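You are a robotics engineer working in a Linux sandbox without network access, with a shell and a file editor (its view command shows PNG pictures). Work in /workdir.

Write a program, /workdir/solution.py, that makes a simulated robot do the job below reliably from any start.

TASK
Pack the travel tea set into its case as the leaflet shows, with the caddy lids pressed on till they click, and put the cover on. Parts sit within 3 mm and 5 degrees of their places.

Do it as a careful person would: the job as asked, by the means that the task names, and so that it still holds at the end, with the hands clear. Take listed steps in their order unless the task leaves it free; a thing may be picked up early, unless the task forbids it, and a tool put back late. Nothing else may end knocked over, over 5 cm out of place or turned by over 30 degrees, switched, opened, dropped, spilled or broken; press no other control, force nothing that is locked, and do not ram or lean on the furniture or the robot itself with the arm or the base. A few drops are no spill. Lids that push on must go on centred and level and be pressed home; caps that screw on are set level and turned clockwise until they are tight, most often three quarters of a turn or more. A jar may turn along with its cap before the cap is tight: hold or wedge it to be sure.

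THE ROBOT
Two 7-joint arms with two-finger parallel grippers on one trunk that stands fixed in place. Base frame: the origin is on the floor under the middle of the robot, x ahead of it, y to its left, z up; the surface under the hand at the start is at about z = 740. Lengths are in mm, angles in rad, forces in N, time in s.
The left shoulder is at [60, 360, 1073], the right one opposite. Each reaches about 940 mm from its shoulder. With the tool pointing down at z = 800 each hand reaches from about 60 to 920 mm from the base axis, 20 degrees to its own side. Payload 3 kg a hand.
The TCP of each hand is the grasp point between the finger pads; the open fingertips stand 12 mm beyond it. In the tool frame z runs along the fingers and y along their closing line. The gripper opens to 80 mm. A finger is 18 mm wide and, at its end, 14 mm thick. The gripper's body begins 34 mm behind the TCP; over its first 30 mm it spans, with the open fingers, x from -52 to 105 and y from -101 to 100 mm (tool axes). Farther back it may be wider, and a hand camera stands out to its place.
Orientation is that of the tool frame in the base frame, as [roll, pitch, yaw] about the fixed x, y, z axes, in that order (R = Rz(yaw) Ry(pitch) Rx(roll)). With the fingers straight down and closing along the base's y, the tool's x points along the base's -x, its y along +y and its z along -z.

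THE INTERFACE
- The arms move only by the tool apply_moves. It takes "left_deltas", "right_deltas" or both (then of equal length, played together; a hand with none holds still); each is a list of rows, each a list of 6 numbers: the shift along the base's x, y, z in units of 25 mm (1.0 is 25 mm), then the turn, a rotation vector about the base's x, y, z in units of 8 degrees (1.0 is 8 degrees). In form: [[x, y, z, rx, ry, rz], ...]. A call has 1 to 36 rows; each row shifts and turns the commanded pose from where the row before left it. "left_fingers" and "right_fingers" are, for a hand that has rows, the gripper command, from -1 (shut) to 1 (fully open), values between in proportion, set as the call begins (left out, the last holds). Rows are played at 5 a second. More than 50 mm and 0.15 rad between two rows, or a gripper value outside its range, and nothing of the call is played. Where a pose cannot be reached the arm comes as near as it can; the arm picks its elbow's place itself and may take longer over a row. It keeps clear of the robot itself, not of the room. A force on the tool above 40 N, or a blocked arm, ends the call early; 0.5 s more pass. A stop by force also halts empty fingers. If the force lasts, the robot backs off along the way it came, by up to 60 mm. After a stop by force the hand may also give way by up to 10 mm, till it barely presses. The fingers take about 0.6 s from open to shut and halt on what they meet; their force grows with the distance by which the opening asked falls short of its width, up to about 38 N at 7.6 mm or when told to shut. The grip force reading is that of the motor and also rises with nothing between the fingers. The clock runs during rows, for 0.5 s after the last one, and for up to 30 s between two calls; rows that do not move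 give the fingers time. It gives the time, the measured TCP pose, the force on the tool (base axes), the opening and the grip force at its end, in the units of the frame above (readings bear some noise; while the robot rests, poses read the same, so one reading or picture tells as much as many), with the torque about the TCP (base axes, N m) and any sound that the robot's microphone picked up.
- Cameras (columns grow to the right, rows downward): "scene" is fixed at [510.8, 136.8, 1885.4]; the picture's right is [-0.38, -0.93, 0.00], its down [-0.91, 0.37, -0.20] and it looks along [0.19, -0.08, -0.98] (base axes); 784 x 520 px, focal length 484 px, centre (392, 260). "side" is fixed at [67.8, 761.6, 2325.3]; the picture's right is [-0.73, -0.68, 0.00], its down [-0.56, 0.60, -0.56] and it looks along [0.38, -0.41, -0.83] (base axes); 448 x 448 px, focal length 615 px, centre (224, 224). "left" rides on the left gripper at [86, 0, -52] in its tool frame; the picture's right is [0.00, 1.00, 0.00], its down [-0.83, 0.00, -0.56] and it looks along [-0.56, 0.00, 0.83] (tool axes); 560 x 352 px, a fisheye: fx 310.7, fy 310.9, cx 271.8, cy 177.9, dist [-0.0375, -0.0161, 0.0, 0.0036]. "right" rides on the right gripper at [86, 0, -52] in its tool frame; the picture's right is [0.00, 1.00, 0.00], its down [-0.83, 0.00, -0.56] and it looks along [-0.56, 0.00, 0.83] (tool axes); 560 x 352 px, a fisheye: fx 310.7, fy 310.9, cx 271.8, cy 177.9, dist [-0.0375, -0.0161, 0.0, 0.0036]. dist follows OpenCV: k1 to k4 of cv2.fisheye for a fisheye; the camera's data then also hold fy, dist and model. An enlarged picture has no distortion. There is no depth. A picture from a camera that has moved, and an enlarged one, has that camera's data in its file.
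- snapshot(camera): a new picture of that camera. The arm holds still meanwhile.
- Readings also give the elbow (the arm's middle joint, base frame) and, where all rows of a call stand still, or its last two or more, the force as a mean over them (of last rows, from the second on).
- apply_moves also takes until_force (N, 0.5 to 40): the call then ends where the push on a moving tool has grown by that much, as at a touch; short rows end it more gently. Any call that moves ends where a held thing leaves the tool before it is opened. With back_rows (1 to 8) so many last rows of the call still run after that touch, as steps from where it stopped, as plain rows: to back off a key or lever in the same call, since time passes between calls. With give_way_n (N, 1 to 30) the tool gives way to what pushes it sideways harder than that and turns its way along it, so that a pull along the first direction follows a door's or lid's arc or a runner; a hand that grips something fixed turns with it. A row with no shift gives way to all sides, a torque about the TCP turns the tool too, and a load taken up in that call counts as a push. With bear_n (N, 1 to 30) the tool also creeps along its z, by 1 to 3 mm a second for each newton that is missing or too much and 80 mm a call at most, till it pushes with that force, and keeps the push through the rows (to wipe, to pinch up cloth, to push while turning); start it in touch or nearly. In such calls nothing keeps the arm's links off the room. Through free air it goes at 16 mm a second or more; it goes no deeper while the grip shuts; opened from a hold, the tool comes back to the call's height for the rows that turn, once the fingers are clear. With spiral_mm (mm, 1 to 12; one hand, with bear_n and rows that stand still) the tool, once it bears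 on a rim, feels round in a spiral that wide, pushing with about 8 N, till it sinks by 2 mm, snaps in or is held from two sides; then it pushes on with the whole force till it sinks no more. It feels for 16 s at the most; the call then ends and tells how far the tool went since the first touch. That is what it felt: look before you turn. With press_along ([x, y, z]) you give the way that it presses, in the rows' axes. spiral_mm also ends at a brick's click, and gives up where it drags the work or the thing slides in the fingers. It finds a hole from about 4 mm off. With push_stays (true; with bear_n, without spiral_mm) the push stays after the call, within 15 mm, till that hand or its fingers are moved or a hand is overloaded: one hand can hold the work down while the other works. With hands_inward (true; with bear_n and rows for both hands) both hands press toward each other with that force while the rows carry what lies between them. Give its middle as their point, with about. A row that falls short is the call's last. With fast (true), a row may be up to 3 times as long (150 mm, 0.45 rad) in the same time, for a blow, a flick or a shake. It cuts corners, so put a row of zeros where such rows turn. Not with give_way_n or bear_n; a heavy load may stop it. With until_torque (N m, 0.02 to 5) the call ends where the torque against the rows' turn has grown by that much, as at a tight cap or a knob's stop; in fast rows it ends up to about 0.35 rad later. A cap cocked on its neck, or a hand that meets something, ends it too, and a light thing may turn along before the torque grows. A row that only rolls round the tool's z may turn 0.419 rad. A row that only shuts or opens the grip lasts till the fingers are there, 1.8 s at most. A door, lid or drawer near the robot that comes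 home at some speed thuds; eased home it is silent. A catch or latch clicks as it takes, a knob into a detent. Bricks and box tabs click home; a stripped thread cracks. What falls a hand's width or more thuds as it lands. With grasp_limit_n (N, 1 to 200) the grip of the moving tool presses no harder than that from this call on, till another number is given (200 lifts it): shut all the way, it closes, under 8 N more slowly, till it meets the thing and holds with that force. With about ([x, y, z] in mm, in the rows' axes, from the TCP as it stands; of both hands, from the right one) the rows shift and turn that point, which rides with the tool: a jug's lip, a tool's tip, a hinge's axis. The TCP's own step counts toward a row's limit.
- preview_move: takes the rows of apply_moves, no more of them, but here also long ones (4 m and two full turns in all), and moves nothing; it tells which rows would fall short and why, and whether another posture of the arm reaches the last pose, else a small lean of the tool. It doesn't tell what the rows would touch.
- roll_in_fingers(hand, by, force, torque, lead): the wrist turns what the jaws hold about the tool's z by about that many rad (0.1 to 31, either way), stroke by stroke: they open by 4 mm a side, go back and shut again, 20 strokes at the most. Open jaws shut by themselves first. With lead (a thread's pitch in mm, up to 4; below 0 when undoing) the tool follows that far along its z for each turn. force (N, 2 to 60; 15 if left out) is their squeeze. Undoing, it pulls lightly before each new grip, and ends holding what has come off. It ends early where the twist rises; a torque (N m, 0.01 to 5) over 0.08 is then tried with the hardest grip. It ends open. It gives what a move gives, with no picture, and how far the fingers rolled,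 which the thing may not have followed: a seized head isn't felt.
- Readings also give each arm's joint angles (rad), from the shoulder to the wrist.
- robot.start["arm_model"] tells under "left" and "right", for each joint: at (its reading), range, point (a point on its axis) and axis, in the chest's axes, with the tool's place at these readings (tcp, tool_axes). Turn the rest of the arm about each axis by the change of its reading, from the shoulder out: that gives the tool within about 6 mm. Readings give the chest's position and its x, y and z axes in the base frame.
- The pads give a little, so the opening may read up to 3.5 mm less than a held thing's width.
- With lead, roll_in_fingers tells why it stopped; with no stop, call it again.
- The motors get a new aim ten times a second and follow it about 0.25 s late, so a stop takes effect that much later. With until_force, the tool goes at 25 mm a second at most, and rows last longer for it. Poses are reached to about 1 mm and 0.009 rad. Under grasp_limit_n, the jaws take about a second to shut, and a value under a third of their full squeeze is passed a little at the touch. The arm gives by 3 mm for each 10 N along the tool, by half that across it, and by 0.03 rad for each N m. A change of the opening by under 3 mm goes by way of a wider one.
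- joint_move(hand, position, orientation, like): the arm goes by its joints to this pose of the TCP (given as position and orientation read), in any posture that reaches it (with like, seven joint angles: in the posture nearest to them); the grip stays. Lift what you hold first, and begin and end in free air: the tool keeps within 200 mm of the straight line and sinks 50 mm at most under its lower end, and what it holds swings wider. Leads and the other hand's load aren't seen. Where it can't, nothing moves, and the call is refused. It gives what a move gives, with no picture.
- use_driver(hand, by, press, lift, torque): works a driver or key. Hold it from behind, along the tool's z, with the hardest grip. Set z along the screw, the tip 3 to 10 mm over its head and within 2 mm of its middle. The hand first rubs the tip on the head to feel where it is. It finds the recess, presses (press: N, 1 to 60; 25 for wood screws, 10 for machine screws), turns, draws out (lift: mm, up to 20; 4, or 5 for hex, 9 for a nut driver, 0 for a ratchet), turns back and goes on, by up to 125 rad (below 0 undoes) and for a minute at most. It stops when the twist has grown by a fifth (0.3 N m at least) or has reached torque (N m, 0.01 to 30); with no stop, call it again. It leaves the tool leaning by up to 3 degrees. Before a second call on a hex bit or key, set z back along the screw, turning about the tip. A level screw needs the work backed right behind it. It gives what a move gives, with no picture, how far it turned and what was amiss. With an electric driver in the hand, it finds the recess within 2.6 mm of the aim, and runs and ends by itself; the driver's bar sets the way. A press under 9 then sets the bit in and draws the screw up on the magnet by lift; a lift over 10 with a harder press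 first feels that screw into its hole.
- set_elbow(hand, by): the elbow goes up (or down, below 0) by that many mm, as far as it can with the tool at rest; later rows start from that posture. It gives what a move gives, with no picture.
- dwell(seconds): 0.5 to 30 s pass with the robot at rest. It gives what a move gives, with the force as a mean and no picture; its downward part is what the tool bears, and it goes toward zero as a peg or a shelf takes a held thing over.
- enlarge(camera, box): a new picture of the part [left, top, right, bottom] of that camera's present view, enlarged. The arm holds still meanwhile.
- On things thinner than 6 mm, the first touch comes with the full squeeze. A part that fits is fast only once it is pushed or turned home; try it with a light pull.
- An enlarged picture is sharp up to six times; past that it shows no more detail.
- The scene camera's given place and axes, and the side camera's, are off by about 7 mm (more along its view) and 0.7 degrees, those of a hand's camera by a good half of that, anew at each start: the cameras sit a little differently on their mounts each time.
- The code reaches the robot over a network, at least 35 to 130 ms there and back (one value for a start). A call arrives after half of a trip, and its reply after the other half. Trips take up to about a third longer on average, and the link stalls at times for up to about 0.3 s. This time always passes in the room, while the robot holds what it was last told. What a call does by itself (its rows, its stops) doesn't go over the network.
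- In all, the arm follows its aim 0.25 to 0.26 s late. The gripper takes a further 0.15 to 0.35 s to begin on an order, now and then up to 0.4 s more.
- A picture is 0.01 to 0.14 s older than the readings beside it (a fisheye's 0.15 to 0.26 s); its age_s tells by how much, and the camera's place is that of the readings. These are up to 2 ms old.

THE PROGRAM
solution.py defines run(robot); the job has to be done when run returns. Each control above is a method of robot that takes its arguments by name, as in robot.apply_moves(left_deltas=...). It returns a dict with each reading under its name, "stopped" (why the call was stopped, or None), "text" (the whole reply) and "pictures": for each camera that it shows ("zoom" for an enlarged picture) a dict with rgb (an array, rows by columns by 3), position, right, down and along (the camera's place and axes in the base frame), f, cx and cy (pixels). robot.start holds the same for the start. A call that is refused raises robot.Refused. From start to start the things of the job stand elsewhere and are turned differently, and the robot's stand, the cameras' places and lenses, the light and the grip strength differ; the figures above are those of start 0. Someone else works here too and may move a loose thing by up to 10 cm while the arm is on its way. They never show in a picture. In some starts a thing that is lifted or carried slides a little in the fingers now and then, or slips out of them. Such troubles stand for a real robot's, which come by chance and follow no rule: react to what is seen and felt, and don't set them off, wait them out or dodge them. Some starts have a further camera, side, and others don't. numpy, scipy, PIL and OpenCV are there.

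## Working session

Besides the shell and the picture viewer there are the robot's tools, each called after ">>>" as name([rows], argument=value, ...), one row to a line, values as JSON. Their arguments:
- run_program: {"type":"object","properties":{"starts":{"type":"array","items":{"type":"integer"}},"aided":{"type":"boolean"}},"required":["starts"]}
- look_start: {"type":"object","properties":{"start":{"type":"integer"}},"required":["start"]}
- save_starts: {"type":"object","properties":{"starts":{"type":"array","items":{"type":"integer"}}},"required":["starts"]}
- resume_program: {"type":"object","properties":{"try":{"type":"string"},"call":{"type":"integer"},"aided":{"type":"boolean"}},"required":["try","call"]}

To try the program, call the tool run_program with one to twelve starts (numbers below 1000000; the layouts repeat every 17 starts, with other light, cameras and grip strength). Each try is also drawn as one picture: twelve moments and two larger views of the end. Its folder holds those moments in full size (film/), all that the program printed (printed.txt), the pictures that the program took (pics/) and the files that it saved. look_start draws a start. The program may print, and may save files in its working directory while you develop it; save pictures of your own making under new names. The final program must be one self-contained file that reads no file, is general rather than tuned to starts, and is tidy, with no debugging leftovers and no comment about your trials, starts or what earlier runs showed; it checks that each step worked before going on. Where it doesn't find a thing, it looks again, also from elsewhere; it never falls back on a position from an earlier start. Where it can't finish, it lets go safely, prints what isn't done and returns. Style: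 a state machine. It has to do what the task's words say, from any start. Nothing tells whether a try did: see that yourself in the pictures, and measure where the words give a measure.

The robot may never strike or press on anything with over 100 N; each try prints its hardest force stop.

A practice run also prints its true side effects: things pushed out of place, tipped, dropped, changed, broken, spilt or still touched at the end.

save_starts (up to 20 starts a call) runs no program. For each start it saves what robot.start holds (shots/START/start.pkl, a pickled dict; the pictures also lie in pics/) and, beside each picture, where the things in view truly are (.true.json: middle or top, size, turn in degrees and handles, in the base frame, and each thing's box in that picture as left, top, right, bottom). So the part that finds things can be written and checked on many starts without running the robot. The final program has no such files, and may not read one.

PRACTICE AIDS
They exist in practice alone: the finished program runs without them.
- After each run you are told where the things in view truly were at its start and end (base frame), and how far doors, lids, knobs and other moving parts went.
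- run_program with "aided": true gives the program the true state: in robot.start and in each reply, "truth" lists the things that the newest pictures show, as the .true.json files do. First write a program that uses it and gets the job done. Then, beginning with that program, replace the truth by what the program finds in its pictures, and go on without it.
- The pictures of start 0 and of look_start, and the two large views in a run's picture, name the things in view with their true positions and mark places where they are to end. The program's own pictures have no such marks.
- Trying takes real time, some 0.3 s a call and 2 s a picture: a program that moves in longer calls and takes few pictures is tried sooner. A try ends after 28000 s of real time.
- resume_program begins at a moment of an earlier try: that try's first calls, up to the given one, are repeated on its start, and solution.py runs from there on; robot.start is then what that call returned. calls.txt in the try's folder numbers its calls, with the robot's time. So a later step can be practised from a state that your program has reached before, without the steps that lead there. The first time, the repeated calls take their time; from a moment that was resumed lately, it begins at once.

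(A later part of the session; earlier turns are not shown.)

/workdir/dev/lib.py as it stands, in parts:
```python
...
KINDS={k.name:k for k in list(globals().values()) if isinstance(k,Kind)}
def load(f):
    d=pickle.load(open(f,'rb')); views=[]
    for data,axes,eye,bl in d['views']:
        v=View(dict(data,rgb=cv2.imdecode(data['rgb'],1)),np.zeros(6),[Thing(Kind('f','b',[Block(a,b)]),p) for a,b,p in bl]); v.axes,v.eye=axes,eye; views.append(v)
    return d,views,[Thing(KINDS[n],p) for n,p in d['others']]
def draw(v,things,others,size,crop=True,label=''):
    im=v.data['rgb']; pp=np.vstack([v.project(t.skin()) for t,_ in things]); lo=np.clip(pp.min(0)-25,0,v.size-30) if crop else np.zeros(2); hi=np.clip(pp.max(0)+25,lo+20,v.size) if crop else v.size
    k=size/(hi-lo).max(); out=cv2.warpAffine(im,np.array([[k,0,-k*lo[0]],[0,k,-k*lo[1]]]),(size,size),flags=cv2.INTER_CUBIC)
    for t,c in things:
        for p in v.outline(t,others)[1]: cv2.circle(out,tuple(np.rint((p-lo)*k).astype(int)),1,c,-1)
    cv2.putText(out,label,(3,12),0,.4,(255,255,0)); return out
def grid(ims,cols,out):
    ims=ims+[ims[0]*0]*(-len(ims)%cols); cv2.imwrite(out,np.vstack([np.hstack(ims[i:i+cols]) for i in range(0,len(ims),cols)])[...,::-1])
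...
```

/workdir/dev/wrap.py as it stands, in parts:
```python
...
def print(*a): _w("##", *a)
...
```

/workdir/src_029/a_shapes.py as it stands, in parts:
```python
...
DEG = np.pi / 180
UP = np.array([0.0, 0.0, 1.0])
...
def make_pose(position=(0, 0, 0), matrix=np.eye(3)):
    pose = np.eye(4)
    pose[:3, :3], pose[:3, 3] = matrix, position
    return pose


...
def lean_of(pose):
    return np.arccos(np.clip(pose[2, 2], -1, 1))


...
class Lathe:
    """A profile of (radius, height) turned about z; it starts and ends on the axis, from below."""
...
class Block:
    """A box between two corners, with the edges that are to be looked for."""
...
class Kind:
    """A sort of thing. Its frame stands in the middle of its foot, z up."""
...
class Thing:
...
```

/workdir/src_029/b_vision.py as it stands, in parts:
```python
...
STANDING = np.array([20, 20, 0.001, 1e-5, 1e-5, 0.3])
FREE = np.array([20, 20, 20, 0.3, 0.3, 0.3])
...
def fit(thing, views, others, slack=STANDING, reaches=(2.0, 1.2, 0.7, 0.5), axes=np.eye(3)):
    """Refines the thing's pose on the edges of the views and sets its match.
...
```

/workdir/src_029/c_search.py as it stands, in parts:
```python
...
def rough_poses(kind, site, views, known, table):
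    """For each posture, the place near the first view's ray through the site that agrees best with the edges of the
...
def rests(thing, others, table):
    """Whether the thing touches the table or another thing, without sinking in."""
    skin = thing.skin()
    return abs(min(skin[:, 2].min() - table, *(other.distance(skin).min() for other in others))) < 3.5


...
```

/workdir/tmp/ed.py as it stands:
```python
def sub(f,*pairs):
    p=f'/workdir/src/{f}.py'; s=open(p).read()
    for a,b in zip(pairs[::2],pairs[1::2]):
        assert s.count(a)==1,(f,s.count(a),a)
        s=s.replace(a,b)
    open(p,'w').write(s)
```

```bash
cd /workdir && sed -n 330,467p src/a_shapes.py; cat src/b_vision.py
```

```text
    hold: tuple = (0, 0, 0, 0)      # x, y, z and turn of the frame in which the grips are given

    def distance(self, points):
        return np.min([solid.distance(points) for solid in self.solids], 0)

    def edges(self, eye):
        return joined([solid.edges(eye) for solid in self.solids])

    @cached_property
    def body(self):
        """The kind without handle or spout."""
        return Kind(self.name, self.colour, self.solids[:1], self.period if self.period < 6 else 0.0)

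    @cached_property
    def resting(self):
        """For each lean in degrees, the lean at which it comes to rest when it is let go on the table."""
        leans, skin = np.arange(181), self.body.skin - self.body.skin.mean(0)
        heights = -(np.outer(np.cos(leans * DEG), skin[:, 2]) + np.outer(np.sin(leans * DEG), skin[:, 0])).min(1)
        for _ in range(90):
            near = np.clip(leans[:, None] + (0, -2, 2), 0, 180)
            leans = near[np.arange(181), heights[near].argmin(1)]
        return leans

    @cached_property
    def fine_skin(self):
        return np.vstack([solid.skin(1.3) for solid in self.solids])

    @cached_property
    def skin(self):
        spacing = 4.0 if self.radius < 100 else 12.0
        return np.vstack([solid.skin(spacing) for solid in self.solids])

    @cached_property
    def radius(self):
        return max(norm(solid.skin(6.0)[:, :2]).max() for solid in self.solids)

    @cached_property
    def height(self):
        return max(solid.skin(6.0)[:, 2].max() for solid in self.solids)


def caddy(colour):
    body = Lathe([(0, 0), (20, 0), (22, 2), (22, 50), (20, 50), (20, 57.3), (18.4, 59), (0, 59)], (4,))
    return Kind(colour + " caddy", colour, [body], rims=((20, 57.3),), width=44,
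                grips=((30, 0, 0), (37, 0, 1)))


CASE = Kind("case", "cork", [Insert(), Block((-141, -96, 0), (141, 96, POCKET_FLOOR))]
            + [Block((x, -96, 0), (x * 141 / 135, 96, CASE_RIM)) for x in (-135, 135)]
            + [Block((-141, y, 0), (141, y * 96 / 90, CASE_RIM)) for y in (-90, 90)], 2 * np.pi,
            width=25, grips=((24, 0, 0), (28, 0, 2)), spread=15.0, across=True, squeeze=30.0,
            hold=(1, -56, 0, np.pi / 2))
COVER = Kind("cover", "wood", [
    Hood((-141, -96, 0), (141, 96, COVER_TOP), joined(
        [rectangle(-141, 141, -96, 96, z, 7.0) for z in (0, COVER_TOP)]
        + [along([(x, y, 0), (x, y, COVER_TOP)], 7.0) for x in (-141, 141) for y in (-96, 96)])),
    Tube([(-50, COVER_TOP, 6), (-50, 98, 6), (-46.5, 106.5, 6), (-38, 110, 6),
          (38, 110, 6), (46.5, 106.5, 6), (50, 98, 6), (50, COVER_TOP, 6)])],
    np.pi, width=12, grips=((101, 0, 0),), spread=20.0, across=True, squeeze=200.0)
SCOOP = Kind("scoop", "wood", [
    Bar([(-8.7, 0), (8.7, 0), (14, 5.4), (14, 17.8), (11, 17.8), (11, 7.7), (7.3, 3.4), (-7.3, 3.4), (-11, 7.7),
         (-11, 17.8), (-14, 17.8), (-14, 5.4)], 55, (2, 3, 4, 9, 10, 11))],
    np.pi, width=28, across=True,
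    grips=((11, 0, 0), (12.5, 0, 1), (11, 12, 0.5), (11, 24, 1.2), (11, 34, 2.2), (11, 44, 4)),
    jolts=((8, 0, 0, 0), (0, 3, 0, 0), (0, 0, 3, 0), (0, 0, 0, 0.055), (0, 1.5, 0, 0.03), (0, 1.5, 0, -0.03)))
CUP = Kind("cup", "green", [
    Lathe([(0, 0), (12.1, 0), (13.3, 1), (26.3, 30.9), (25.7, 32), (24.3, 32), (23.9, 31.1), (13.9, 9.3), (0, 9.3)],
          (7,))],
    rims=((26.3, 31.5),), width=53, grips=((23, 0, 0), (25, 0, 1)), mouth=(21.0, 31.5))
BLUE_CADDY, RED_CADDY = caddy("blue"), caddy("red")
CADDY_LID = Kind("caddy lid", "gold", [
    Lathe([(0, 9.5), (20.3, 9.5), (20.3, 0), (23, 0), (23, 12.2), (21.5, 14.4), (0, 14.4)], (5,))],
    rims=((23, 12.2),), width=46, grips=((2.5, 0, 0), (4, 0, 1)), squeeze=30.0)
PITCHER = Kind("pitcher", "green", [
    LippedLathe([(0, 0), (24, 0), (27, 2.8), (27, 57.1), (26.3, 58), (24.5, 58), (24, 57.1), (24, 5.2), (0, 5.2)],
                (7,), ((27, 57.2), (24.3, 57.7)))],
    2 * np.pi, rims=((27, 57.5), (24.3, 57.5)), width=54, grips=((30, 0, 0), (38, 0, 1)), mouth=(24.0, 57.5),
    jolts=((0, 0, 0, 0.06),))
TEAPOT = Kind("teapot", "green", [
    Lathe([(0, 0), (22, 0), (31.7, 14.2), (31.7, 33.5), (24.2, 49.2), (22.7, 50.2), (21.4, 49.1), (29.5, 33),
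           (29.5, 14), (21, 3), (0, 3)], (6,)),
    Tube([(-30, 36.5, 3.3), (-44, 39.3, 3.3), (-50.6, 37.8, 3.3), (-54.2, 31, 3.3), (-53.4, 23, 3.3),
          (-48.1, 17.2, 3.3), (-32, 14.7, 3.3)]),
    Tube([(32, 22.3, 6.4), (41.1, 25.8, 5.8), (44.7, 28.9, 5.5), (53.3, 46.8, 3.5)], True)],
    2 * np.pi, rims=((21.5, 49.2),), width=64, squeeze=30.0,
    grips=((22.5, 0, 0), (25, 0, 1), (22.5, 5, 1.5), (27, 0, 3), (13, 0, 0), (13, 6, 1)), mouth=(21.4, 49.1),
    jolts=((0, 0, 0, 0.05), (0, 0, 0, 0.11)))
STRAINER = Kind("strainer", "steel", [
    Lathe([(0, 0), (14.5, 0), (23, 13), (23, 17.6), (28.7, 17.6), (28.7, 26.6), (21, 26.6), (21, 14), (13.4, 2.4),
           (0, 2.4)], (4, 5, 6, 8))],
    rims=((28.7, 26.6), (21, 26.6)), width=57.6, grips=((16, 0, 0), (19.5, 0, 1)), mouth=(21.0, 26.6))
INFUSER = Kind("infuser", "steel", [
    Lathe([(0, 0), (16.5, 0), (20, 5), (20, 34.3), (24.1, 34.3), (24.1, 43.3), (17.8, 43.3), (17.8, 2), (0, 2)],
          (4, 5, 6))],
    rims=((24.1, 43.3), (17.8, 43.3)), width=48.2, grips=((35.5, 0, 0), (37, 0, 1)), mouth=(17.8, 43.3))
TEAPOT_LID = Kind("teapot lid", "green", [
    Lathe([(0, 0), (15, 0), (16.5, 2), (16.5, 6), (24.3, 6), (24.3, 8.8), (6, 14.5), (7, 17), (7, 24.4), (5.8, 25.6),
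           (0, 25.6)], ())],
    rims=((24.3, 7.5),), width=14, grips=((16.5, 0, 0), (18, 0, 1)))


@dataclass(eq=False)
class Thing:
    kind: Kind
    pose: np.ndarray
    match: float = 0.0      # the share of its edges that the last fit found
    edges_seen: int = 0     # how many points of its edges that fit had in view

    @property
    def position(self):
        return self.pose[:3, 3]

    @property
    def middle(self):
        return carry(self.pose, UP * self.kind.height / 2)

    @property
    def toppled(self):
        return lean_of(self.pose) > 25 * DEG

    def distance(self, points):
        return self.kind.distance(carry(inverse(self.pose), points))

    def skin(self):
        return carry(self.pose, self.kind.skin)


def fingers(opening):
    """Both fingers in the tool frame, each as a pad and two steps of its shank."""
    half = opening / 2
    steps = ((9, 0, 14.5, 12, -6), (10, 0, 21, -6, -14), (11, 0, 26.5, -14, -34))
    return [Block((-x, side * (half + inner), z0), (x, side * (half + outer), z1))
            for side in (-1, 1) for x, inner, outer, z0, z1 in steps]


HAND_BODY = [Block((-19, -103, -34), (19, 103, -60)), Block((-26, -103, -60), (26, 103, -105)),
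             Block((-52, -17, -43), (-27, 17, -86)), Block((26, -16, -70), (76, 16, -100)),
             Block((74, -16, -46), (109, 16, -85)), Block((-48, -48, -105), (48, 48, -200))]


# ---------------------------------------------------------------- pictures

def sample(image, pixels):
    """Bilinear values of an image at an array of pixels."""
    flat = pixels.reshape(-1, 2).astype(np.float32)
    grid = np.pad(flat, ((0, -len(flat) % 1000 or 1000), (0, 0))).reshape(-1, 1000, 2)
    values = cv2.remap(image, grid, None, cv2.INTER_LINEAR, borderMode=cv2.BORDER_REPLICATE)
    return values.reshape(-1, *image.shape[2:])[:len(flat)].reshape(*pixels.shape[:-1], *image.shape[2:])


class Lens:
    """A camera's place and projection, with the correction (shift, turn) of its mount."""

    def __init__(self, data, mount):
        self.data = data
        u, _, vt = np.linalg.svd(np.array([data["right"], data["down"], data["along"]]))
        self.given_axes = u @ vt
        self.centre = np.array([data["cx"], data["cy"]]) - 0.5
        self.size = np.array(data["rgb"].shape[1::-1])
        self.remount(mount)

    def remount(self, mount):
        self.mount, self.axes = mount, rot(mount[3:]) @ self.given_axes
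        self.eye = self.data["position"] + mount[:3] @ self.given_axes

    def project(self, points):
        local = (points - self.eye) @ self.axes.T
        if self.data.get("model") != "fisheye":
            return self.centre + self.data["f"] * local[..., :2] / np.maximum(local[..., 2:], 1.0)
        angle = np.arctan2(norm(local[..., :2]), local[..., 2])
        bent = angle * (1 + sum(k * angle ** (2 * i + 2) for i, k in enumerate(self.data["dist"])))
        return self.centre + unit(local[..., :2]) * bent[..., None] * (self.data["f"], self.data["fy"])

    def pixels_per_mm(self, point):
        return self.data["f"] / max((point - self.eye) @ self.axes[2], 20.0)

    def covers(self, pixels, border=3):
        return ((pixels > border) & (pixels < self.size - 1 - border)).all(-1)


class View(Lens):
    """An undistorted picture. blockers are things of the robot that hide parts of it."""
    FAINT = 7.0     # an edge of this many grey levels counts half

    def __init__(self, data, mount, blockers=()):
        super().__init__(data, mount)
        self.blockers, self.image = list(blockers), data["rgb"]

    @cached_property
    def smooth(self):
        return cv2.GaussianBlur(self.image.astype(np.float32), (0, 0), 0.7)

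    def window(self, pixels, margin):
        """The part of the picture that holds the pixels, and its first corner."""
        low = np.clip(pixels.reshape(-1, 2).min(0) - margin, 0, self.size - 2).astype(int)
        high = np.clip(pixels.reshape(-1, 2).max(0) + margin, low + 2, self.size).astype(int)
        return self.image[low[1]:high[1], low[0]:high[0]], low

    def part(self, points):
        """The view cut down to the points."""
        image, (left, top) = self.window(self.project(points), 4)
        data = dict(self.data, rgb=image.copy(), cx=self.data["cx"] - left, cy=self.data["cy"] - top)
        return View(data, self.mount, self.blockers)

    def edges_at(self, pixels, blur):
        """The edge field at an array of pixels."""
        image, corner = self.window(pixels, 4 * blur + 6)
        return sample(edge_field(image, blur), pixels - corner)

    def painted(self, pixels, radius):
        """A mask of the picture that is set within the radius of the pixels."""
        mask = np.ones(self.image.shape[:2], np.uint8)
        mask[tuple(np.rint(pixels[self.covers(pixels, 0)]).astype(int).T[::-1])] = 0
        return cv2.distanceTransform(mask, cv2.DIST_L2, 3) <= radius

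    def on_plane(self, pixels, z):
        rays = np.concatenate([(pixels - self.centre) / self.data["f"], np.ones_like(pixels[..., :1])], -1) @ self.axes
        return self.eye + rays * ((z - self.eye[2]) / np.minimum(rays[..., 2:], -1e-3))

    def visible(self, points, owner, others):
        """Which points of the owner lie in the picture with nothing in front of them."""
        seen = self.covers(self.project(points))
        sight = unit(self.eye - points)
        for thing in [owner, *others, *self.blockers]:
            size = np.hypot(thing.kind.radius, thing.kind.height / 2) + 2
            ahead = ((thing.middle - points) * sight).sum(1)
            near = seen & (ahead > -size) & (norm(thing.middle - points - ahead[:, None] * sight) < size)
            if near.any():
                steps = np.maximum(ahead[near, None] + np.linspace(-size, size, 48), 1.0)
                steps = np.minimum(steps, norm(self.eye - points[near])[:, None])
                depth = thing.distance(points[near, None] + steps[..., None] * sight[near, None]).min(1)
                seen[near] = depth > (-0.3 if thing is owner else 0.7)
        return seen

    def outline(self, thing, others):
        """The thing's visible edges: points in its own frame, their pixels and their normals."""
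        points, tangents = thing.kind.edges(carry(inverse(thing.pose), self.eye))
        keep = self.visible(carry(thing.pose, points), thing, others)
        points, tangents = points[keep], tangents[keep]
        pixels = self.project(carry(thing.pose, points))
        run = unit(self.project(carry(thing.pose, points + 0.2 * tangents)) - pixels)
        return points, pixels, run[:, ::-1] * (-1, 1)

    def nearest_edges(self, pixels, normals, reach):
        """For each pixel, the way along its normal to the best edge within reach, and that edge's contrast."""
        ticks = np.arange(-round(2 * reach) - 3, round(2 * reach) + 4) / 2
        colours = sample(self.smooth, pixels[:, None] + ticks[:, None] * normals[:, None])
        contrast = norm(colours[:, 4:] - colours[:, :-4])
        before, here, after, ticks = contrast[:, :-2], contrast[:, 1:-1], contrast[:, 2:], ticks[3:-3]
        merit = np.sqrt(here) * ((here >= before) & (here > after)) / (1 + (ticks / reach) ** 2)
        best = np.arange(len(pixels)), merit.argmax(1)
        bend = np.minimum(before[best] - 2 * here[best] + after[best], -1e-6)
        way = ticks[best[1]] + np.clip(0.25 * (before[best] - after[best]) / bend, -0.25, 0.25)
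        return way, here[best] * (merit[best] > 0)


def edge_field(image, blur):
    """Per pixel, the doubled direction of the colour gradient; its length nears 1 on a clear edge."""
    blur = max(0.8, round(blur * 2) / 2)
    field = np.zeros((*image.shape[:2], 2), np.float32)
    strength = np.full(image.shape[:2], 3 * (2 * View.FAINT) ** 2, np.float32)
    for channel in range(3):
        smooth = cv2.GaussianBlur(image[..., channel].astype(np.float32), (0, 0), blur)
        gx, gy = (cv2.Sobel(smooth, cv2.CV_32F, i, 1 - i, scale=blur / 3.2) for i in (1, 0))
        field[..., 0] += gx * gx - gy * gy
        field[..., 1] += 2 * gx * gy
        strength += gx * gx + gy * gy
    field /= strength[..., None]
    return field


def doubled(normals):
    return np.stack([normals[..., 0] ** 2 - normals[..., 1] ** 2, 2 * normals[..., 0] * normals[..., 1]], -1)


# ---------------------------------------------------------------- fitting models to pictures

def slide(thing, view, others, reach, cell, axes=np.eye(3)[:2]):
    """Shifts the thing over a grid along two axes to where its edges agree best. Returns the agreement."""
    points, pixels, normals = view.outline(thing, others)
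    thing.match, thing.edges_seen = 0.0, len(points)
    if len(points) < 12:
        return 0.0
    world = carry(thing.pose, points)
    ticks = np.arange(-reach, reach + cell / 2, cell)
    shifts = np.stack(np.meshgrid(ticks, ticks), -1).reshape(-1, 2)
    slopes = np.stack([view.project(world + axis) - pixels for axis in axes])
    edges = view.edges_at(pixels + np.tensordot(shifts, slopes, 1), 0.6 * cell * view.pixels_per_mm(thing.middle))
    agreement = np.einsum("ijk,jk", edges, doubled(normals)) / len(points)
    thing.pose, thing.match = shifted(thing.pose, shifts[agreement.argmax()] @ axes), agreement.max()
    return thing.match


def likeliest(trials):
    """The trial with the most edges found, less a price for those missed."""
    price = 0.55 * max(trial.match for trial in trials)
    return max(trials, key=lambda trial: trial.edges_seen * (trial.match - price))


def swivel(thing, view, others, turns, reach, cell):
    """Like slide, trying each of the turns about the thing's axis as well."""
    trials = [Thing(thing.kind, thing.pose @ upright(0, 0, 0, turn)) for turn in turns]
    for trial in trials:
        slide(trial, view, others, reach, cell)
    thing.pose = likeliest(trials).pose


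STANDING = np.array([20, 20, 0.001, 1e-5, 1e-5, 0.3])
FREE = np.array([20, 20, 20, 0.3, 0.3, 0.3])
ASIDE = np.array([20, 0.12, 0.05, 1e-4, 0.002, 1e-4])
SUNK = np.array([0.08, 0.12, 20, 1e-4, 0.002, 1e-4])
SPUN = np.array([0.1, 0.1, 0.001, 1e-5, 1e-5, 0.3])


def fit(thing, views, others, slack=STANDING, reaches=(2.0, 1.2, 0.7, 0.5), axes=np.eye(3)):
    """Refines the thing's pose on the edges of the views and sets its match.

    slack is how far it may shift along and turn about the axes (columns) for the price of one misfit edge.
    """
    pivot = make_pose(UP * thing.kind.height / 2)
    start, step = thing.pose @ pivot, np.zeros(6)
    probes = np.diag([0.1, 0.1, 0.1, 0.002, 0.002, 0.002])

    def placed(change):
        return nudged(start, change) @ inverse(pivot)

    for reach in reaches:
        rows, misses, weights = [], [], []
        for view in views:
            scale = view.pixels_per_mm(thing.middle)
            points, pixels, normals = view.outline(thing, others)
            way, contrast = view.nearest_edges(pixels, normals, max(reach * scale, 1.5))
            slopes = [((view.project(carry(placed(step + p), points)) - pixels) * normals).sum(1) / p.sum()
                      for p in probes]
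            spread = max(0.25 * reach * scale, 0.45)
            rows.append(np.stack(slopes, 1) / spread)
            misses.append(way / spread)
            weights.append(contrast ** 2 / (contrast ** 2 + View.FAINT ** 2))
        rows, misses, weights = np.vstack(rows), np.concatenate(misses), np.concatenate(weights)
        thing.edges_seen = len(misses)
        if len(misses) < 12:
            thing.match = 0.0
            return 0.0
        stiffness = np.kron(np.eye(2), axes) / slack ** 2 @ np.kron(np.eye(2), axes.T)
        if not thing.kind.period:
            stiffness[3:, 3:] += 1e8 * np.outer(thing.pose[:3, 2], thing.pose[:3, 2])
        change = np.zeros(6)
        for _ in range(6):
            trust = weights / (1 + (misses - rows @ change) ** 2)
            change = np.linalg.solve(rows.T * trust @ rows + stiffness, rows.T * trust @ misses - stiffness @ step)
        step += change
        thing.pose = placed(step)
    thing.match = float(np.mean(weights * (abs(misses - rows @ change) < 2)))
    return thing.match


def fit_from(starts, kind, views, others, slack):
    """The best of the fits from several poses."""
    trials = [Thing(kind, pose) for pose in starts]
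    for trial in trials:
        fit(trial, views, others, slack)
    return likeliest(trials)


def fit_well(thing, views, others, slack=STANDING):
    """Like fit, but a thing whose edges are easily mixed up is jolted as long as that helps."""
    fit(thing, views, others, slack)
    jolts = [np.multiply(jolt, sign) for jolt in thing.kind.jolts for sign in (-1, 1) if slack is FREE or not jolt[2]]
    for _ in range(3 if jolts else 0):
        best = fit_from([thing.pose @ upright(*jolt) for jolt in jolts], thing.kind, views, others, slack)
        if best.match < thing.match + 0.02:
            break
        thing.pose, thing.match, thing.edges_seen = best.pose, best.match, best.edges_seen
    return thing.match


def fit_held(thing, view, others, closing):
    """Fits a thing between pads that close along the given line, and returns its match.

    It may sit off along the pads or have slid down between them, and the teapot may have spun. One view hardly
    tells how far away a thing is, so any other change must fit much better.
    """
    if thing.kind is TEAPOT:
        fit_well(thing, [view], others, SPUN)
    level = unit(np.cross(closing, UP))
    axes, trials = np.stack([level, closing, np.cross(level, closing)], 1), []
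    for spans, slack, price in (((8, 0.5), ASIDE, 0.0), ((0.5, 8), SUNK, 0.02), ((16, 16), FREE, 0.2)):
        near, far = Thing(thing.kind, thing.pose), Thing(thing.kind, thing.pose)
        slide(far, view, others, max(spans), max(spans) / 12, (axes[:, [0, 2]] * spans / max(spans)).T)
        for trial in (near, far):
            reaches = (3.0, 2.0, 1.2, 0.7, 0.5)[slack is not FREE:]
            trials.append((fit(trial, [view], others, slack, reaches, axes) - price, trial))
    best = max(trials, key=lambda pair: pair[0])[1]
    thing.pose, thing.match = best.pose, best.match
    return fit_well(thing, [view], others, SPUN) if thing.kind is TEAPOT else thing.match


def orient(thing, view, others, reach):
    """Finds a round thing, and the way that its spout or lip points."""
    if slide(thing, view, others, reach, 1.0) < 0.25:
        return
    slack, first = np.array([20, 20, 2, 1e-5, 1e-5, 0.3]), Thing(thing.kind, thing.pose)
    fit(first, [view], others, slack)
    swivel(first, view, others, np.arange(0, 360, 3) * DEG, 0, 1.2)
    second = Thing(thing.kind, first.pose)
    swivel(second, view, others, np.arange(168, 193, 3) * DEG, 0, 1.2)
    best = fit_from([first.pose, second.pose], thing.kind, [view], others, slack)
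    thing.pose = make_pose(thing.position, best.pose[:3, :3])


def sighting(case, view):
    """The case as one view shows it, however far off the camera's mount is."""
    trials = [Thing(CASE, shifted(case.pose, depth * view.axes[2])) for depth in (-9, 0, 9)]
    for trial in trials:
        swivel(trial, view, [], np.arange(-4.5, 4.6, 1.5) * DEG, 48, 3.0)
        fit(trial, [view], [], FREE, (5, 3, 2, 1.2, 0.8, 0.8))
    return max(trials, key=lambda trial: trial.match)


def calibrate(views, case, case_slack):
    """Refines the case's pose and returns the correction of a camera's mount; None if the views do not agree."""
    slack, guess = np.r_[5, 5, 5, np.full(3, 0.5 * DEG), case_slack], np.zeros(12)
    sightings = [sighting(case, view) for view in views]

    def misses(x):
        pose, found = nudged(case.pose, x[6:] * slack[6:]), []
        for view, points, pixels, normals in marks:
            view.remount(x[:6] * slack[:6])
            found.append(((view.project(carry(pose, points)) - pixels) * normals).sum(1))
        return found

    for reach in (1.5, 4.0, 2.0, 1.5):
        marks, counts = [], []
        for view, seen in zip(views, sightings):
            points, pixels, normals = view.outline(seen, [])
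            way, contrast = view.nearest_edges(pixels, normals, reach)
            good = (contrast > 2 * View.FAINT) & (abs(way) < 0.7 * reach)
            marks.append((view, points[good], (pixels + way[:, None] * normals)[good], normals[good]))
            counts.append(len(points) + 1)
        guess = least_squares(lambda x: np.concatenate([*misses(x), 0.7 * x]), guess, loss="soft_l1").x
        shares = [(abs(left) < 1).sum() / count for left, count in zip(misses(guess), counts)]
        sightings = [Thing(CASE, nudged(case.pose, guess[6:] * slack[6:]))] * len(views)
    if min(shares) < 0.55 or norm(guess[:6]) > 7:
        return None
    case.pose = sightings[0].pose
    return guess[:6] * slack[:6]
```

```bash
cd /workdir && cat dev/lib.py dev/fv.py dev/st.py; ls runs/030_start139/e* runs/030_start143/e* runs/030_start144/e* runs/030_start141/e* runs/030_start142/e* runs/030_start134/e* | xargs -n1 basename | tr '\n' ' '
```

```text
# fit viewer: python dev/fv.py OUT COLS SIZE files...   (overlay of 'after' pose; red=before)
import sys,pickle,os,glob,time
exec(''.join(open(f).read() for f in sorted(glob.glob('/workdir/src/*.py'))))
np.set_printoptions(precision=2,suppress=True,linewidth=170)
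KINDS={k.name:k for k in list(globals().values()) if isinstance(k,Kind)}
def load(f):
    d=pickle.load(open(f,'rb')); views=[]
    for data,axes,eye,bl in d['views']:
        v=View(dict(data,rgb=cv2.imdecode(data['rgb'],1)),np.zeros(6),[Thing(Kind('f','b',[Block(a,b)]),p) for a,b,p in bl]); v.axes,v.eye=axes,eye; views.append(v)
    return d,views,[Thing(KINDS[n],p) for n,p in d['others']]
def draw(v,things,others,size,crop=True,label=''):
    im=v.data['rgb']; pp=np.vstack([v.project(t.skin()) for t,_ in things]); lo=np.clip(pp.min(0)-25,0,v.size-30) if crop else np.zeros(2); hi=np.clip(pp.max(0)+25,lo+20,v.size) if crop else v.size
    k=size/(hi-lo).max(); out=cv2.warpAffine(im,np.array([[k,0,-k*lo[0]],[0,k,-k*lo[1]]]),(size,size),flags=cv2.INTER_CUBIC)
    for t,c in things:
        for p in v.outline(t,others)[1]: cv2.circle(out,tuple(np.rint((p-lo)*k).astype(int)),1,c,-1)
    cv2.putText(out,label,(3,12),0,.4,(255,255,0)); return out
def grid(ims,cols,out):
    ims=ims+[ims[0]*0]*(-len(ims)%cols); cv2.imwrite(out,np.vstack([np.hstack(ims[i:i+cols]) for i in range(0,len(ims),cols)])[...,::-1])
import ast
NAMES={'small teapot':TEAPOT,'tall infuser':INFUSER,'small teapot lid':TEAPOT_LID,'tea pitcher':PITCHER,'shallow strainer':STRAINER,'tasting cup':CUP,'red tea caddy':RED_CADDY,'blue tea caddy':BLUE_CADDY,'tea scoop':SCOOP,'case cover':COVER}
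def pano(run,i=1):
    f=sorted(glob.glob(f'/workdir/runs/{run}/p[0-9]*.pkl'))[i]; data,mount=pickle.load(open(f,'rb'))
    s=pickle.load(open(sorted(glob.glob(f'/workdir/runs/{run}/s*_survey.pkl'))[0],'rb'))
    return View(dict(data,rgb=cv2.imdecode(data['rgb'],1)),mount),s
# fit viewer: python dev/fv.py OUT COLS SIZE files...   (overlay of 'after' pose; red=before)
import sys,pickle,os,glob,time
exec(''.join(open(f).read() for f in sorted(glob.glob('/workdir/src/*.py'))))
np.set_printoptions(precision=2,suppress=True,linewidth=170)
KINDS={k.name:k for k in list(globals().values()) if isinstance(k,Kind)}
def load(f):
    d=pickle.load(open(f,'rb')); views=[]
    for data,axes,eye,bl in d['views']:
        v=View(dict(data,rgb=cv2.imdecode(data['rgb'],1)),np.zeros(6),[Thing(Kind('f','b',[Block(a,b)]),p) for a,b,p in bl]); v.axes,v.eye=axes,eye; views.append(v)
    return d,views,[Thing(KINDS[n],p) for n,p in d['others']]
def draw(v,things,others,size,crop=True,label=''):
    im=v.data['rgb']; pp=np.vstack([v.project(t.skin()) for t,_ in things]); lo=np.clip(pp.min(0)-25,0,v.size-30) if crop else np.zeros(2); hi=np.clip(pp.max(0)+25,lo+20,v.size) if crop else v.size
    k=size/(hi-lo).max(); out=cv2.warpAffine(im,np.array([[k,0,-k*lo[0]],[0,k,-k*lo[1]]]),(size,size),flags=cv2.INTER_CUBIC)
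    for t,c in things:
        for p in v.outline(t,others)[1]: cv2.circle(out,tuple(np.rint((p-lo)*k).astype(int)),1,c,-1)
    cv2.putText(out,label,(3,12),0,.4,(255,255,0)); return out
def grid(ims,cols,out):
    ims=ims+[ims[0]*0]*(-len(ims)%cols); cv2.imwrite(out,np.vstack([np.hstack(ims[i:i+cols]) for i in range(0,len(ims),cols)])[...,::-1])
if __name__=='__main__':
    ims=[]
    for f in sys.argv[4:]:
        d,views,others=load(f); k=KINDS[d['kind']]
        ims.append(draw(views[0],[(Thing(k,d['after']),(255,0,255) if d['ok'] else (255,0,0))],others,int(sys.argv[3]),not os.environ.get('FULL'),os.path.basename(f)[:-4]))
    grid(ims,int(sys.argv[2]),sys.argv[1])
# job from a state pickle
exec(open('/workdir/dev/lib.py').read())
def state(run,name):
    class R: start=pickle.load(open(f'/workdir/runs/{run}/start.pkl','rb')); Refused=ValueError
    job=Job(R); s=pickle.load(open(f'/workdir/runs/{run}/{name}','rb'))
    job.table, job.table_top = s["table"], s["top"]; job.rig.mounts.update(s["mounts"]); job.case = Thing(CASE, s["case"])
    job.loose = [Thing(KINDS[n], p) for n, p in s["loose"]]
    for sl, p in zip(job.slots, s["packed"]): sl.thing = None if p is None else Thing(sl.kind, p)
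    return job
e116_caddy_lid.pkl e156_caddy_lid.pkl e196_scoop.pkl e202_scoop.pkl e219_scoop.pkl e225_scoop.pkl e242_scoop.pkl e248_scoop.pkl e265_scoop.pkl e271_scoop.pkl e288_scoop.pkl e294_scoop.pkl e311_scoop.pkl e317_scoop.pkl e334_scoop.pkl e340_scoop.pkl e092_blue_caddy.pkl e121_blue_caddy.pkl e146_blue_caddy.pkl e185_blue_caddy.pkl e217_blue_caddy.pkl e250_blue_caddy.pkl e281_blue_caddy.pkl e316_blue_caddy.pkl e376_caddy_lid.pkl e418_caddy_lid.pkl e109_strainer.pkl e133_strainer.pkl e155_strainer.pkl e195_infuser.pkl e201_infuser.pkl e207_infuser.pkl e238_infuser.pkl e244_infuser.pkl e250_infuser.pkl e281_infuser.pkl e287_infuser.pkl e293_infuser.pkl e324_infuser.pkl e330_infuser.pkl e336_infuser.pkl e367_infuser.pkl e373_infuser.pkl e379_infuser.pkl e069_teapot_lid.pkl e075_pitcher.pkl e120_pitcher.pkl e126_pitcher.pkl e132_teapot.pkl e176_pitcher.pkl e185_pitcher.pkl e191_teapot.pkl e234_pitcher.pkl e243_pitcher.pkl e249_teapot.pkl e277_pitcher.pkl e286_pitcher.pkl e292_teapot.pkl e326_pitcher.pkl e061_blue_caddy.pkl e091_blue_caddy.pkl e120_blue_caddy.pkl e150_blue_caddy.pkl e177_blue_caddy.pkl e218_red_caddy.pkl e242_red_caddy.pkl e281_caddy_lid.pkl e306_caddy_lid.pkl e331_caddy_lid.pkl e370_caddy_lid.pkl e411_caddy_lid.pkl e088_red_caddy.pkl e120_red_caddy.pkl e148_blue_caddy.pkl e175_blue_caddy.pkl e203_blue_caddy.pkl e232_blue_caddy.pkl e286_red_caddy.pkl e333_caddy_lid.pkl e377_caddy_lid.pkl e396_caddy_lid.pkl e432_caddy_lid.pkl 
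```

```bash
cd /workdir && cat > tmp/ev.py <<'E'
exec(open('/workdir/dev/lib.py').read())
ims=[]
for f in sys.argv[3:]:
    d,views,others=load('/workdir/runs/'+f+'.pkl'); k=KINDS[d['kind']]
    t=Thing(k,d['pose'] if d['pose'] is not None else make_pose(d['site']-UP*25))
    for v in (views+views)[:4]:
        big=Thing(Kind('b','b',[Block((-35,-35,0),(35,35,45))]),make_pose(t.middle-UP*22))
        ims.append(draw(v,[(big,(0,0,0))]+([(t,(255,0,255))] if d['pose'] is not None and not os.environ.get('NO') else []),others,int(sys.argv[2]),True,f[8:]))
grid(ims,4,sys.argv[1])
E
NO=1 python tmp/ev.py tmp/a.png 300 030_start139/e376_caddy_lid 030_start143/e370_caddy_lid 030_start144/e377_caddy_lid 030_start143/e331_caddy_lid 030_start144/e432_caddy_lid; python tmp/ev.py tmp/b.png 300 030_start134/e202_scoop 030_start142/e075_pitcher 030_start142/e243_pitcher 030_start142/e286_pitcher; ls runs/030_start141/film | tail -3
```

```text
09_729s.png
10_941s.png
11_1127s.png
```

View /workdir/tmp/a.png

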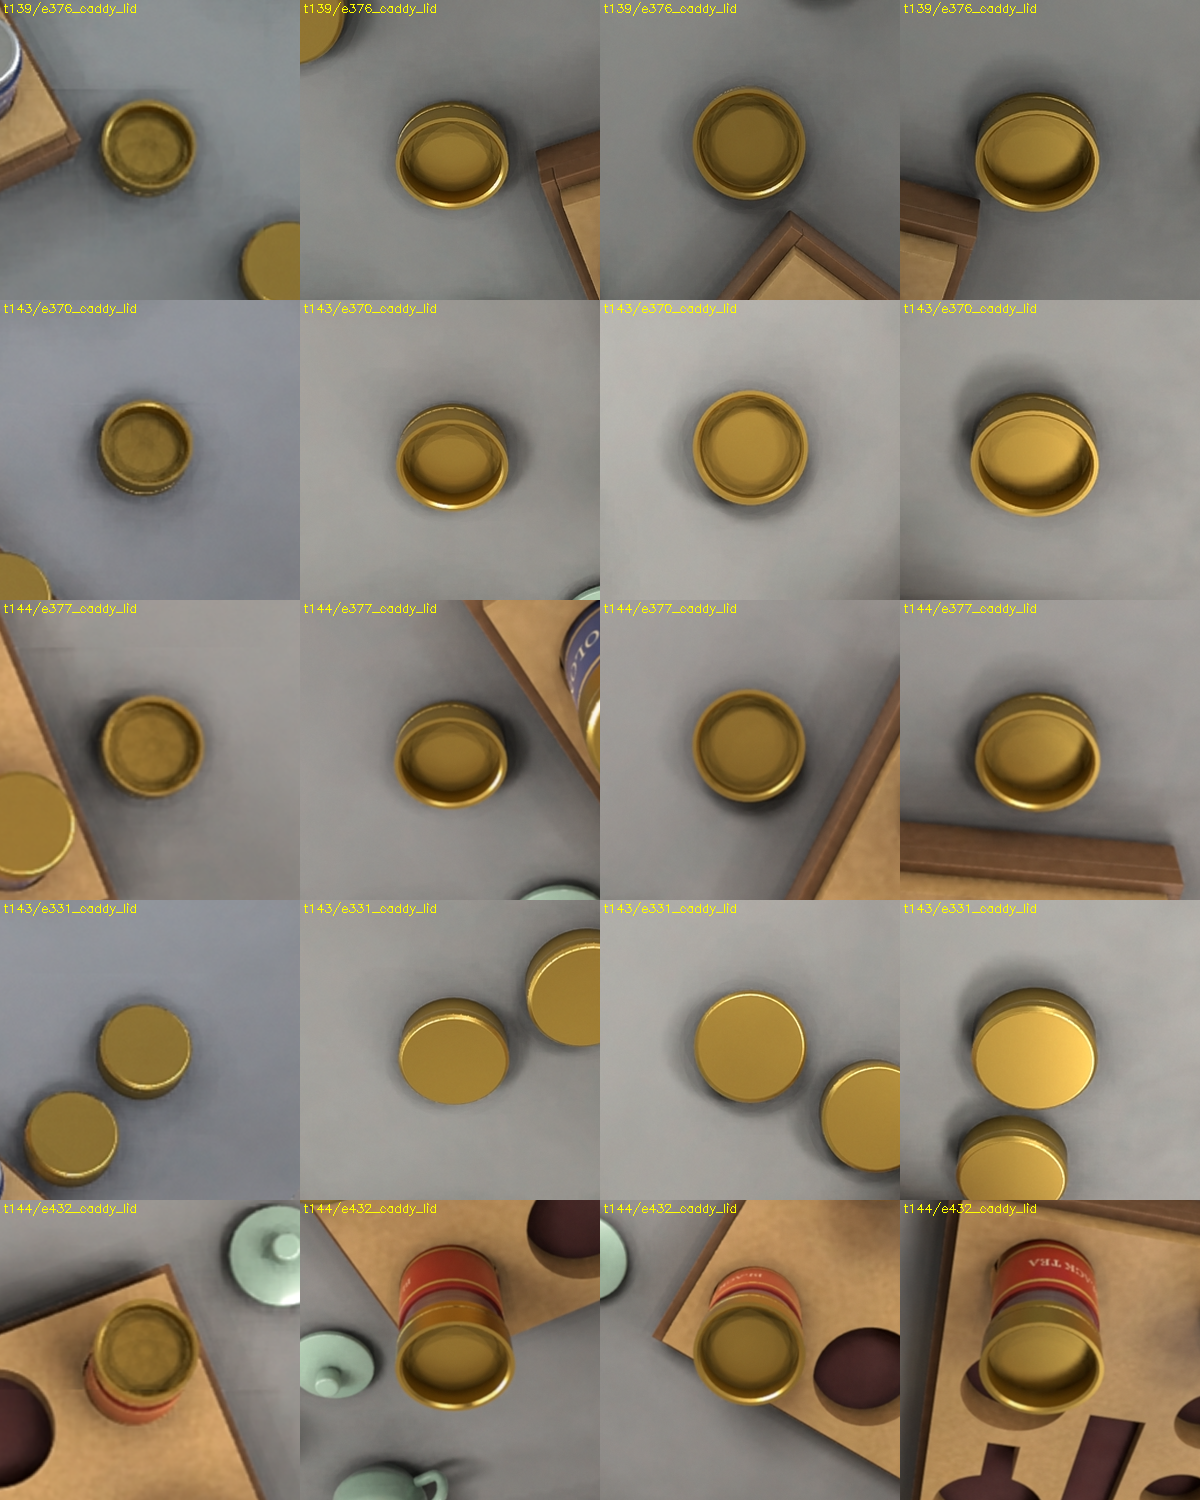

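View /workdir/tmp/b.png

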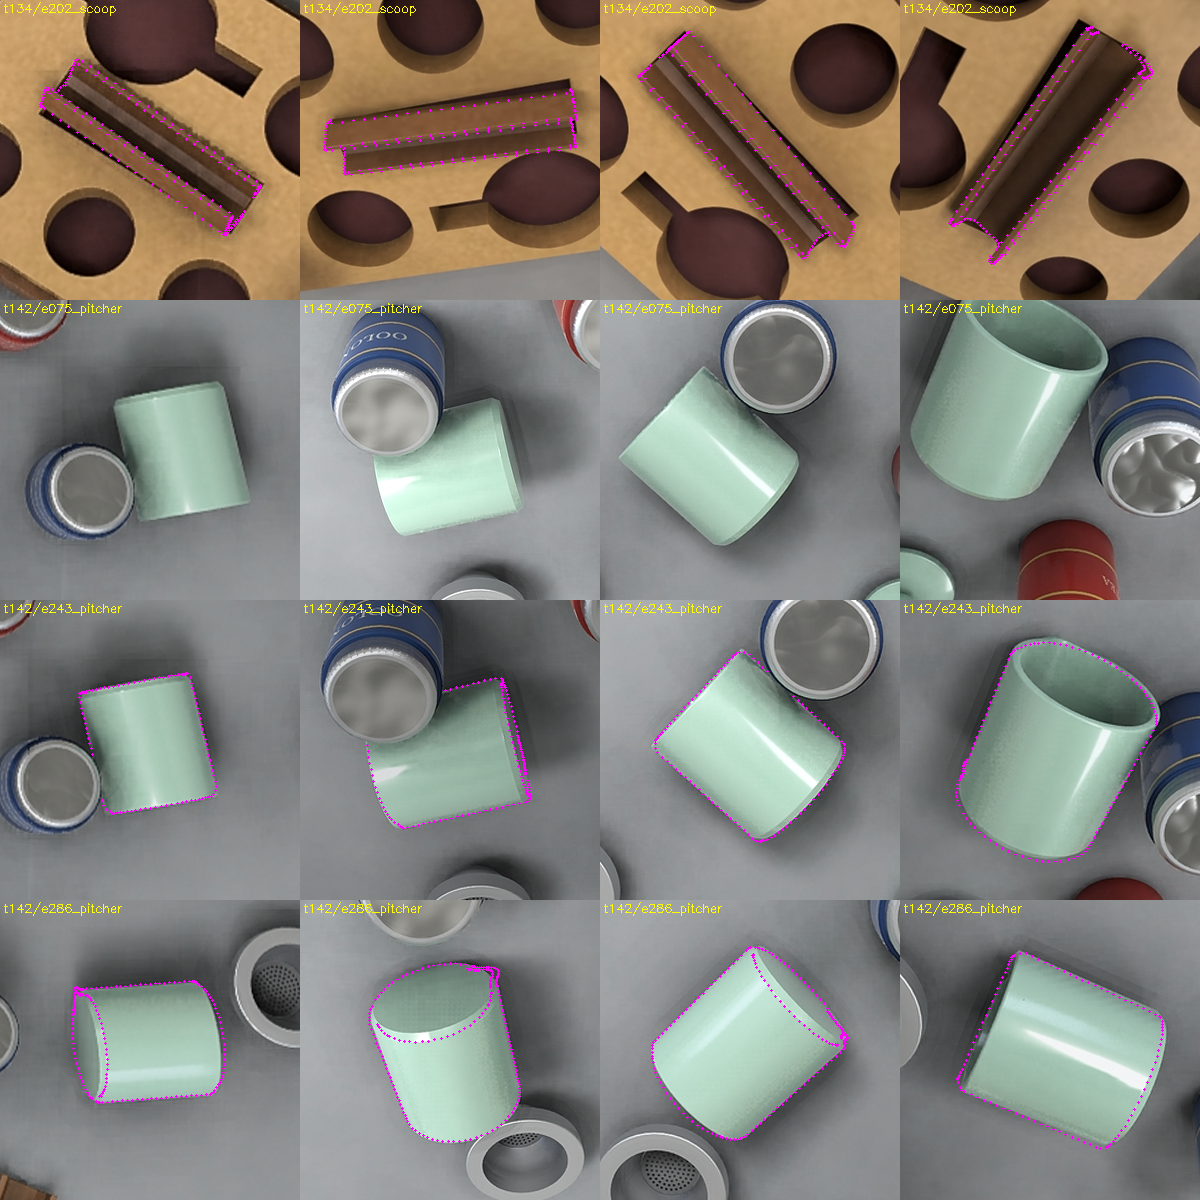

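```bash
cd /workdir && ls runs/*/e[0-9]*.pkl | wc -l; cat > tmp/ff.py <<'E'
exec(open('/workdir/dev/lib.py').read())
for f in sys.argv[1:]:
    d,views,known=load('/workdir/runs/'+f+'.pkl'); kind=KINDS[d['kind']]; site,table,places=d['site'],d['table'],d['places']
    t0=time.time()
    poses = rough_poses(kind.body, site, views, known, table); t1=time.time()
    flip = make_pose(UP * kind.height, np.diag([1.0, -1.0, -1.0]))
    trials = [Thing(kind.body, pose) for pose in poses[:10] + [pose @ flip for pose in poses[:2]] + places]
    print(f,site,round(t1-t0,1))
    for trial in trials:
        a=(trial.middle, round(lean_of(trial.pose)/DEG))
        fit(trial, views, known, FREE, (5, 4, 3, 2, 1.2, 0.7, 0.5))
        print('  ',a,'->',trial.middle,round(lean_of(trial.pose)/DEG),round(trial.match,2),trial.edges_seen,rests(trial,known,table))
    print(round(time.time()-t1,1))
E
python tmp/ff.py 030_start139/e376_caddy_lid 030_start142/e075_pitcher 030_start142/e286_pitcher
```

```text
224
030_start139/e376_caddy_lid [ 733.18 -240.51  747.33] 4.8
   (array([ 733.  , -240.23,  748.13]), 0) -> [ 734.   -241.9   744.17] 1 0.53 465 True
   (array([ 733.  , -240.23,  748.13]), 15) -> [ 734.56 -241.47  744.69] 4 0.56 470 False
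   (array([ 733.  , -240.23,  748.13]), 15) -> [ 734.   -241.9   744.19] 1 0.55 466 True
   (array([ 733.  , -240.23,  748.13]), 15) -> [ 733.86 -241.58  745.75] 4 0.56 470 True
   (array([ 733.  , -240.23,  748.13]), 15) -> [ 733.97 -241.92  744.19] 1 0.54 466 True
   (array([ 733.  , -240.23,  748.13]), 15) -> [ 733.69 -241.68  745.83] 4 0.56 466 True
   (array([ 733.  , -240.23,  748.13]), 15) -> [ 733.94 -241.96  744.2 ] 1 0.54 466 False
   (array([ 733.  , -240.23,  748.13]), 165) -> [ 734.46 -241.1   744.36] 173 0.65 388 False
   (array([ 733.  , -240.23,  748.13]), 165) -> [ 734.33 -241.06  744.5 ] 173 0.61 391 False
   (array([ 733.  , -240.23,  748.13]), 180) -> [ 734.74 -241.24  742.42] 176 0.51 393 False
   (array([ 733.  , -240.23,  748.13]), 180) -> [ 734.74 -241.19  742.38] 177 0.52 393 False
   (array([ 733.  , -240.23,  748.13]), 165) -> [ 734.46 -241.1   744.36] 173 0.65 388 False
   (array([ 733.18, -240.51,  747.33]), 0) -> [ 734.   -241.9   744.18] 1 0.53 465 True
1.9
030_start142/e075_pitcher [ 761.72 -366.42  780.26] 8.5
   (array([ 776.19, -379.43,  768.26]), 90) -> [ 777.03 -378.96  766.7 ] 90 0.85 522 False
   (array([ 776.19, -379.43,  768.26]), 90) -> [ 776.97 -379.21  766.45] 90 0.7 460 False
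   (array([ 775.37, -383.09,  772.26]), 105) -> [ 776.71 -379.77  766.52] 91 0.67 459 False
   (array([ 780.19, -375.43,  768.26]), 75) -> [ 778.35 -376.47  766.04] 82 0.39 512 False
   (array([ 771.37, -383.09,  772.26]), 30) -> [ 772.48 -383.1   773.33] 30 0.26 733 False
   (array([ 768.89, -386.08,  784.26]), 45) -> [ 768.51 -384.54  781.02] 42 0.25 695 True
   (array([ 775.37, -379.09,  772.26]), 15) -> [ 775.81 -378.49  771.57] 18 0.24 811 False
   (array([ 768.07, -385.74,  788.26]), 45) -> [ 766.82 -384.65  790.39] 50 0.26 687 True
   (array([ 762.54, -374.76,  776.26]), 45) -> [ 763.57 -375.01  779.57] 49 0.34 612 False
   (array([ 769.72, -382.42,  780.26]), 60) -> [ 769.57 -382.84  782.01] 58 0.22 614 True
   (array([ 776.19, -379.43,  768.26]), 90) -> [ 776.97 -379.21  766.45] 90 0.7 460 False
   (array([ 776.19, -379.43,  768.26]), 90) -> [ 777.03 -378.96  766.7 ] 90 0.85 522 False
2.9
030_start142/e286_pitcher [ 773.45 -412.79  780.26] 7.7
   (array([ 796.05, -422.32,  768.26]), 90) -> [ 795.03 -419.85  767.42] 90 0.56 619 False
   (array([ 796.05, -418.32,  768.26]), 90) -> [ 794.63 -419.53  766.36] 90 0.78 492 False
   (array([ 791.19, -417.81,  772.26]), 105) -> [ 794.62 -419.52  766.39] 90 0.78 491 False
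   (array([ 790.32, -417.3 ,  776.26]), 30) -> [ 789.05 -416.81  777.71] 26 0.28 772 True
   (array([ 800.05, -422.32,  768.26]), 75) -> [ 797.29 -421.07  763.79] 82 0.47 502 False
   (array([ 792.05, -418.32,  768.26]), 75) -> [ 795.04 -419.85  767.44] 90 0.57 618 False
   (array([ 799.19, -421.81,  772.26]), 105) -> [ 796.34 -420.55  767.24] 96 0.51 603 False
   (array([ 791.19, -417.81,  772.26]), 60) -> [ 793.2  -418.85  772.13] 71 0.31 747 True
   (array([ 788.58, -416.29,  784.26]), 45) -> [ 788.31 -415.57  783.24] 42 0.25 715 False
   (array([ 796.05, -418.32,  768.26]), 90) -> [ 795.03 -419.84  767.43] 90 0.57 619 False
   (array([ 796.05, -422.32,  768.26]), 90) -> [ 794.63 -419.53  766.36] 90 0.78 492 False
   (array([ 796.05, -418.32,  768.26]), 90) -> [ 795.03 -419.84  767.43] 90 0.56 619 False
2.7
```

View /workdir/runs/030_start141/film/11_1127s.png

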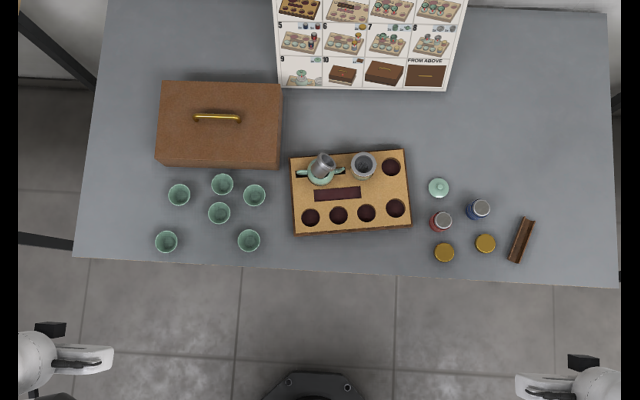

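```bash
cd /workdir/tmp && python - <<'E'
from ed import sub
sub("a_shapes", '''        """The kind without handle or spout."""
        return Kind(self.name, self.colour, self.solids[:1], self.period if self.period < 6 else 0.0)
''', '''        """The kind without handle, spout or lip."""
        main = self.solids[0]
        if isinstance(main, Lathe):
            return Kind(self.name, self.colour, [Lathe(main.profile, main.creases)])
        return Kind(self.name, self.colour, [main], self.period)
''')
E
cd /workdir; cat > tmp/l1.py <<'E'
exec(open('/workdir/dev/lib.py').read())
ims=[]
K=Kind("caddy lid","gold",[Lathe([(0, 9.5), (20.3, 9.5), (20.3, 0), (23, 0), (23, 12.2), (21.5, 14.4), (0, 14.4)], (2,3,5))])
for f in ['030_start139/e376_caddy_lid','030_start143/e370_caddy_lid','030_start144/e377_caddy_lid']:
    d,views,known=load('/workdir/runs/'+f+'.pkl')
    t=Thing(K,make_pose(np.r_[d['site'][:2],d['table']+14.4],np.diag([1.,-1,-1])))
    fit(t,views,known,STANDING,(4,3,2,1.2,.7,.5)); print(t.middle,t.match,t.edges_seen)
    u=Thing(K,t.pose); fit(u,views,known,FREE); print('  free',u.middle,lean_of(u.pose)/DEG,u.match)
    for v in views[1:]: ims.append(draw(v,[(t,(255,0,255))],known,420))
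grid(ims,3,'tmp/a.png')
E
python tmp/l1.py
```

```text
[ 733.69 -242.1   747.33] 0.716884195804596 608
  free [ 733.73 -242.04  746.84] 179.39052079274987 0.7618343830108643
[ 710.01 -290.02  747.27] 0.7075714468955994 608
  free [ 710.02 -289.97  746.69] 179.56509942051818 0.7832880020141602
[ 696.27 -251.14  747.39] 0.6110411286354065 609
  free [ 696.36 -251.24  746.52] 178.6940349391035 0.6406753063201904
```

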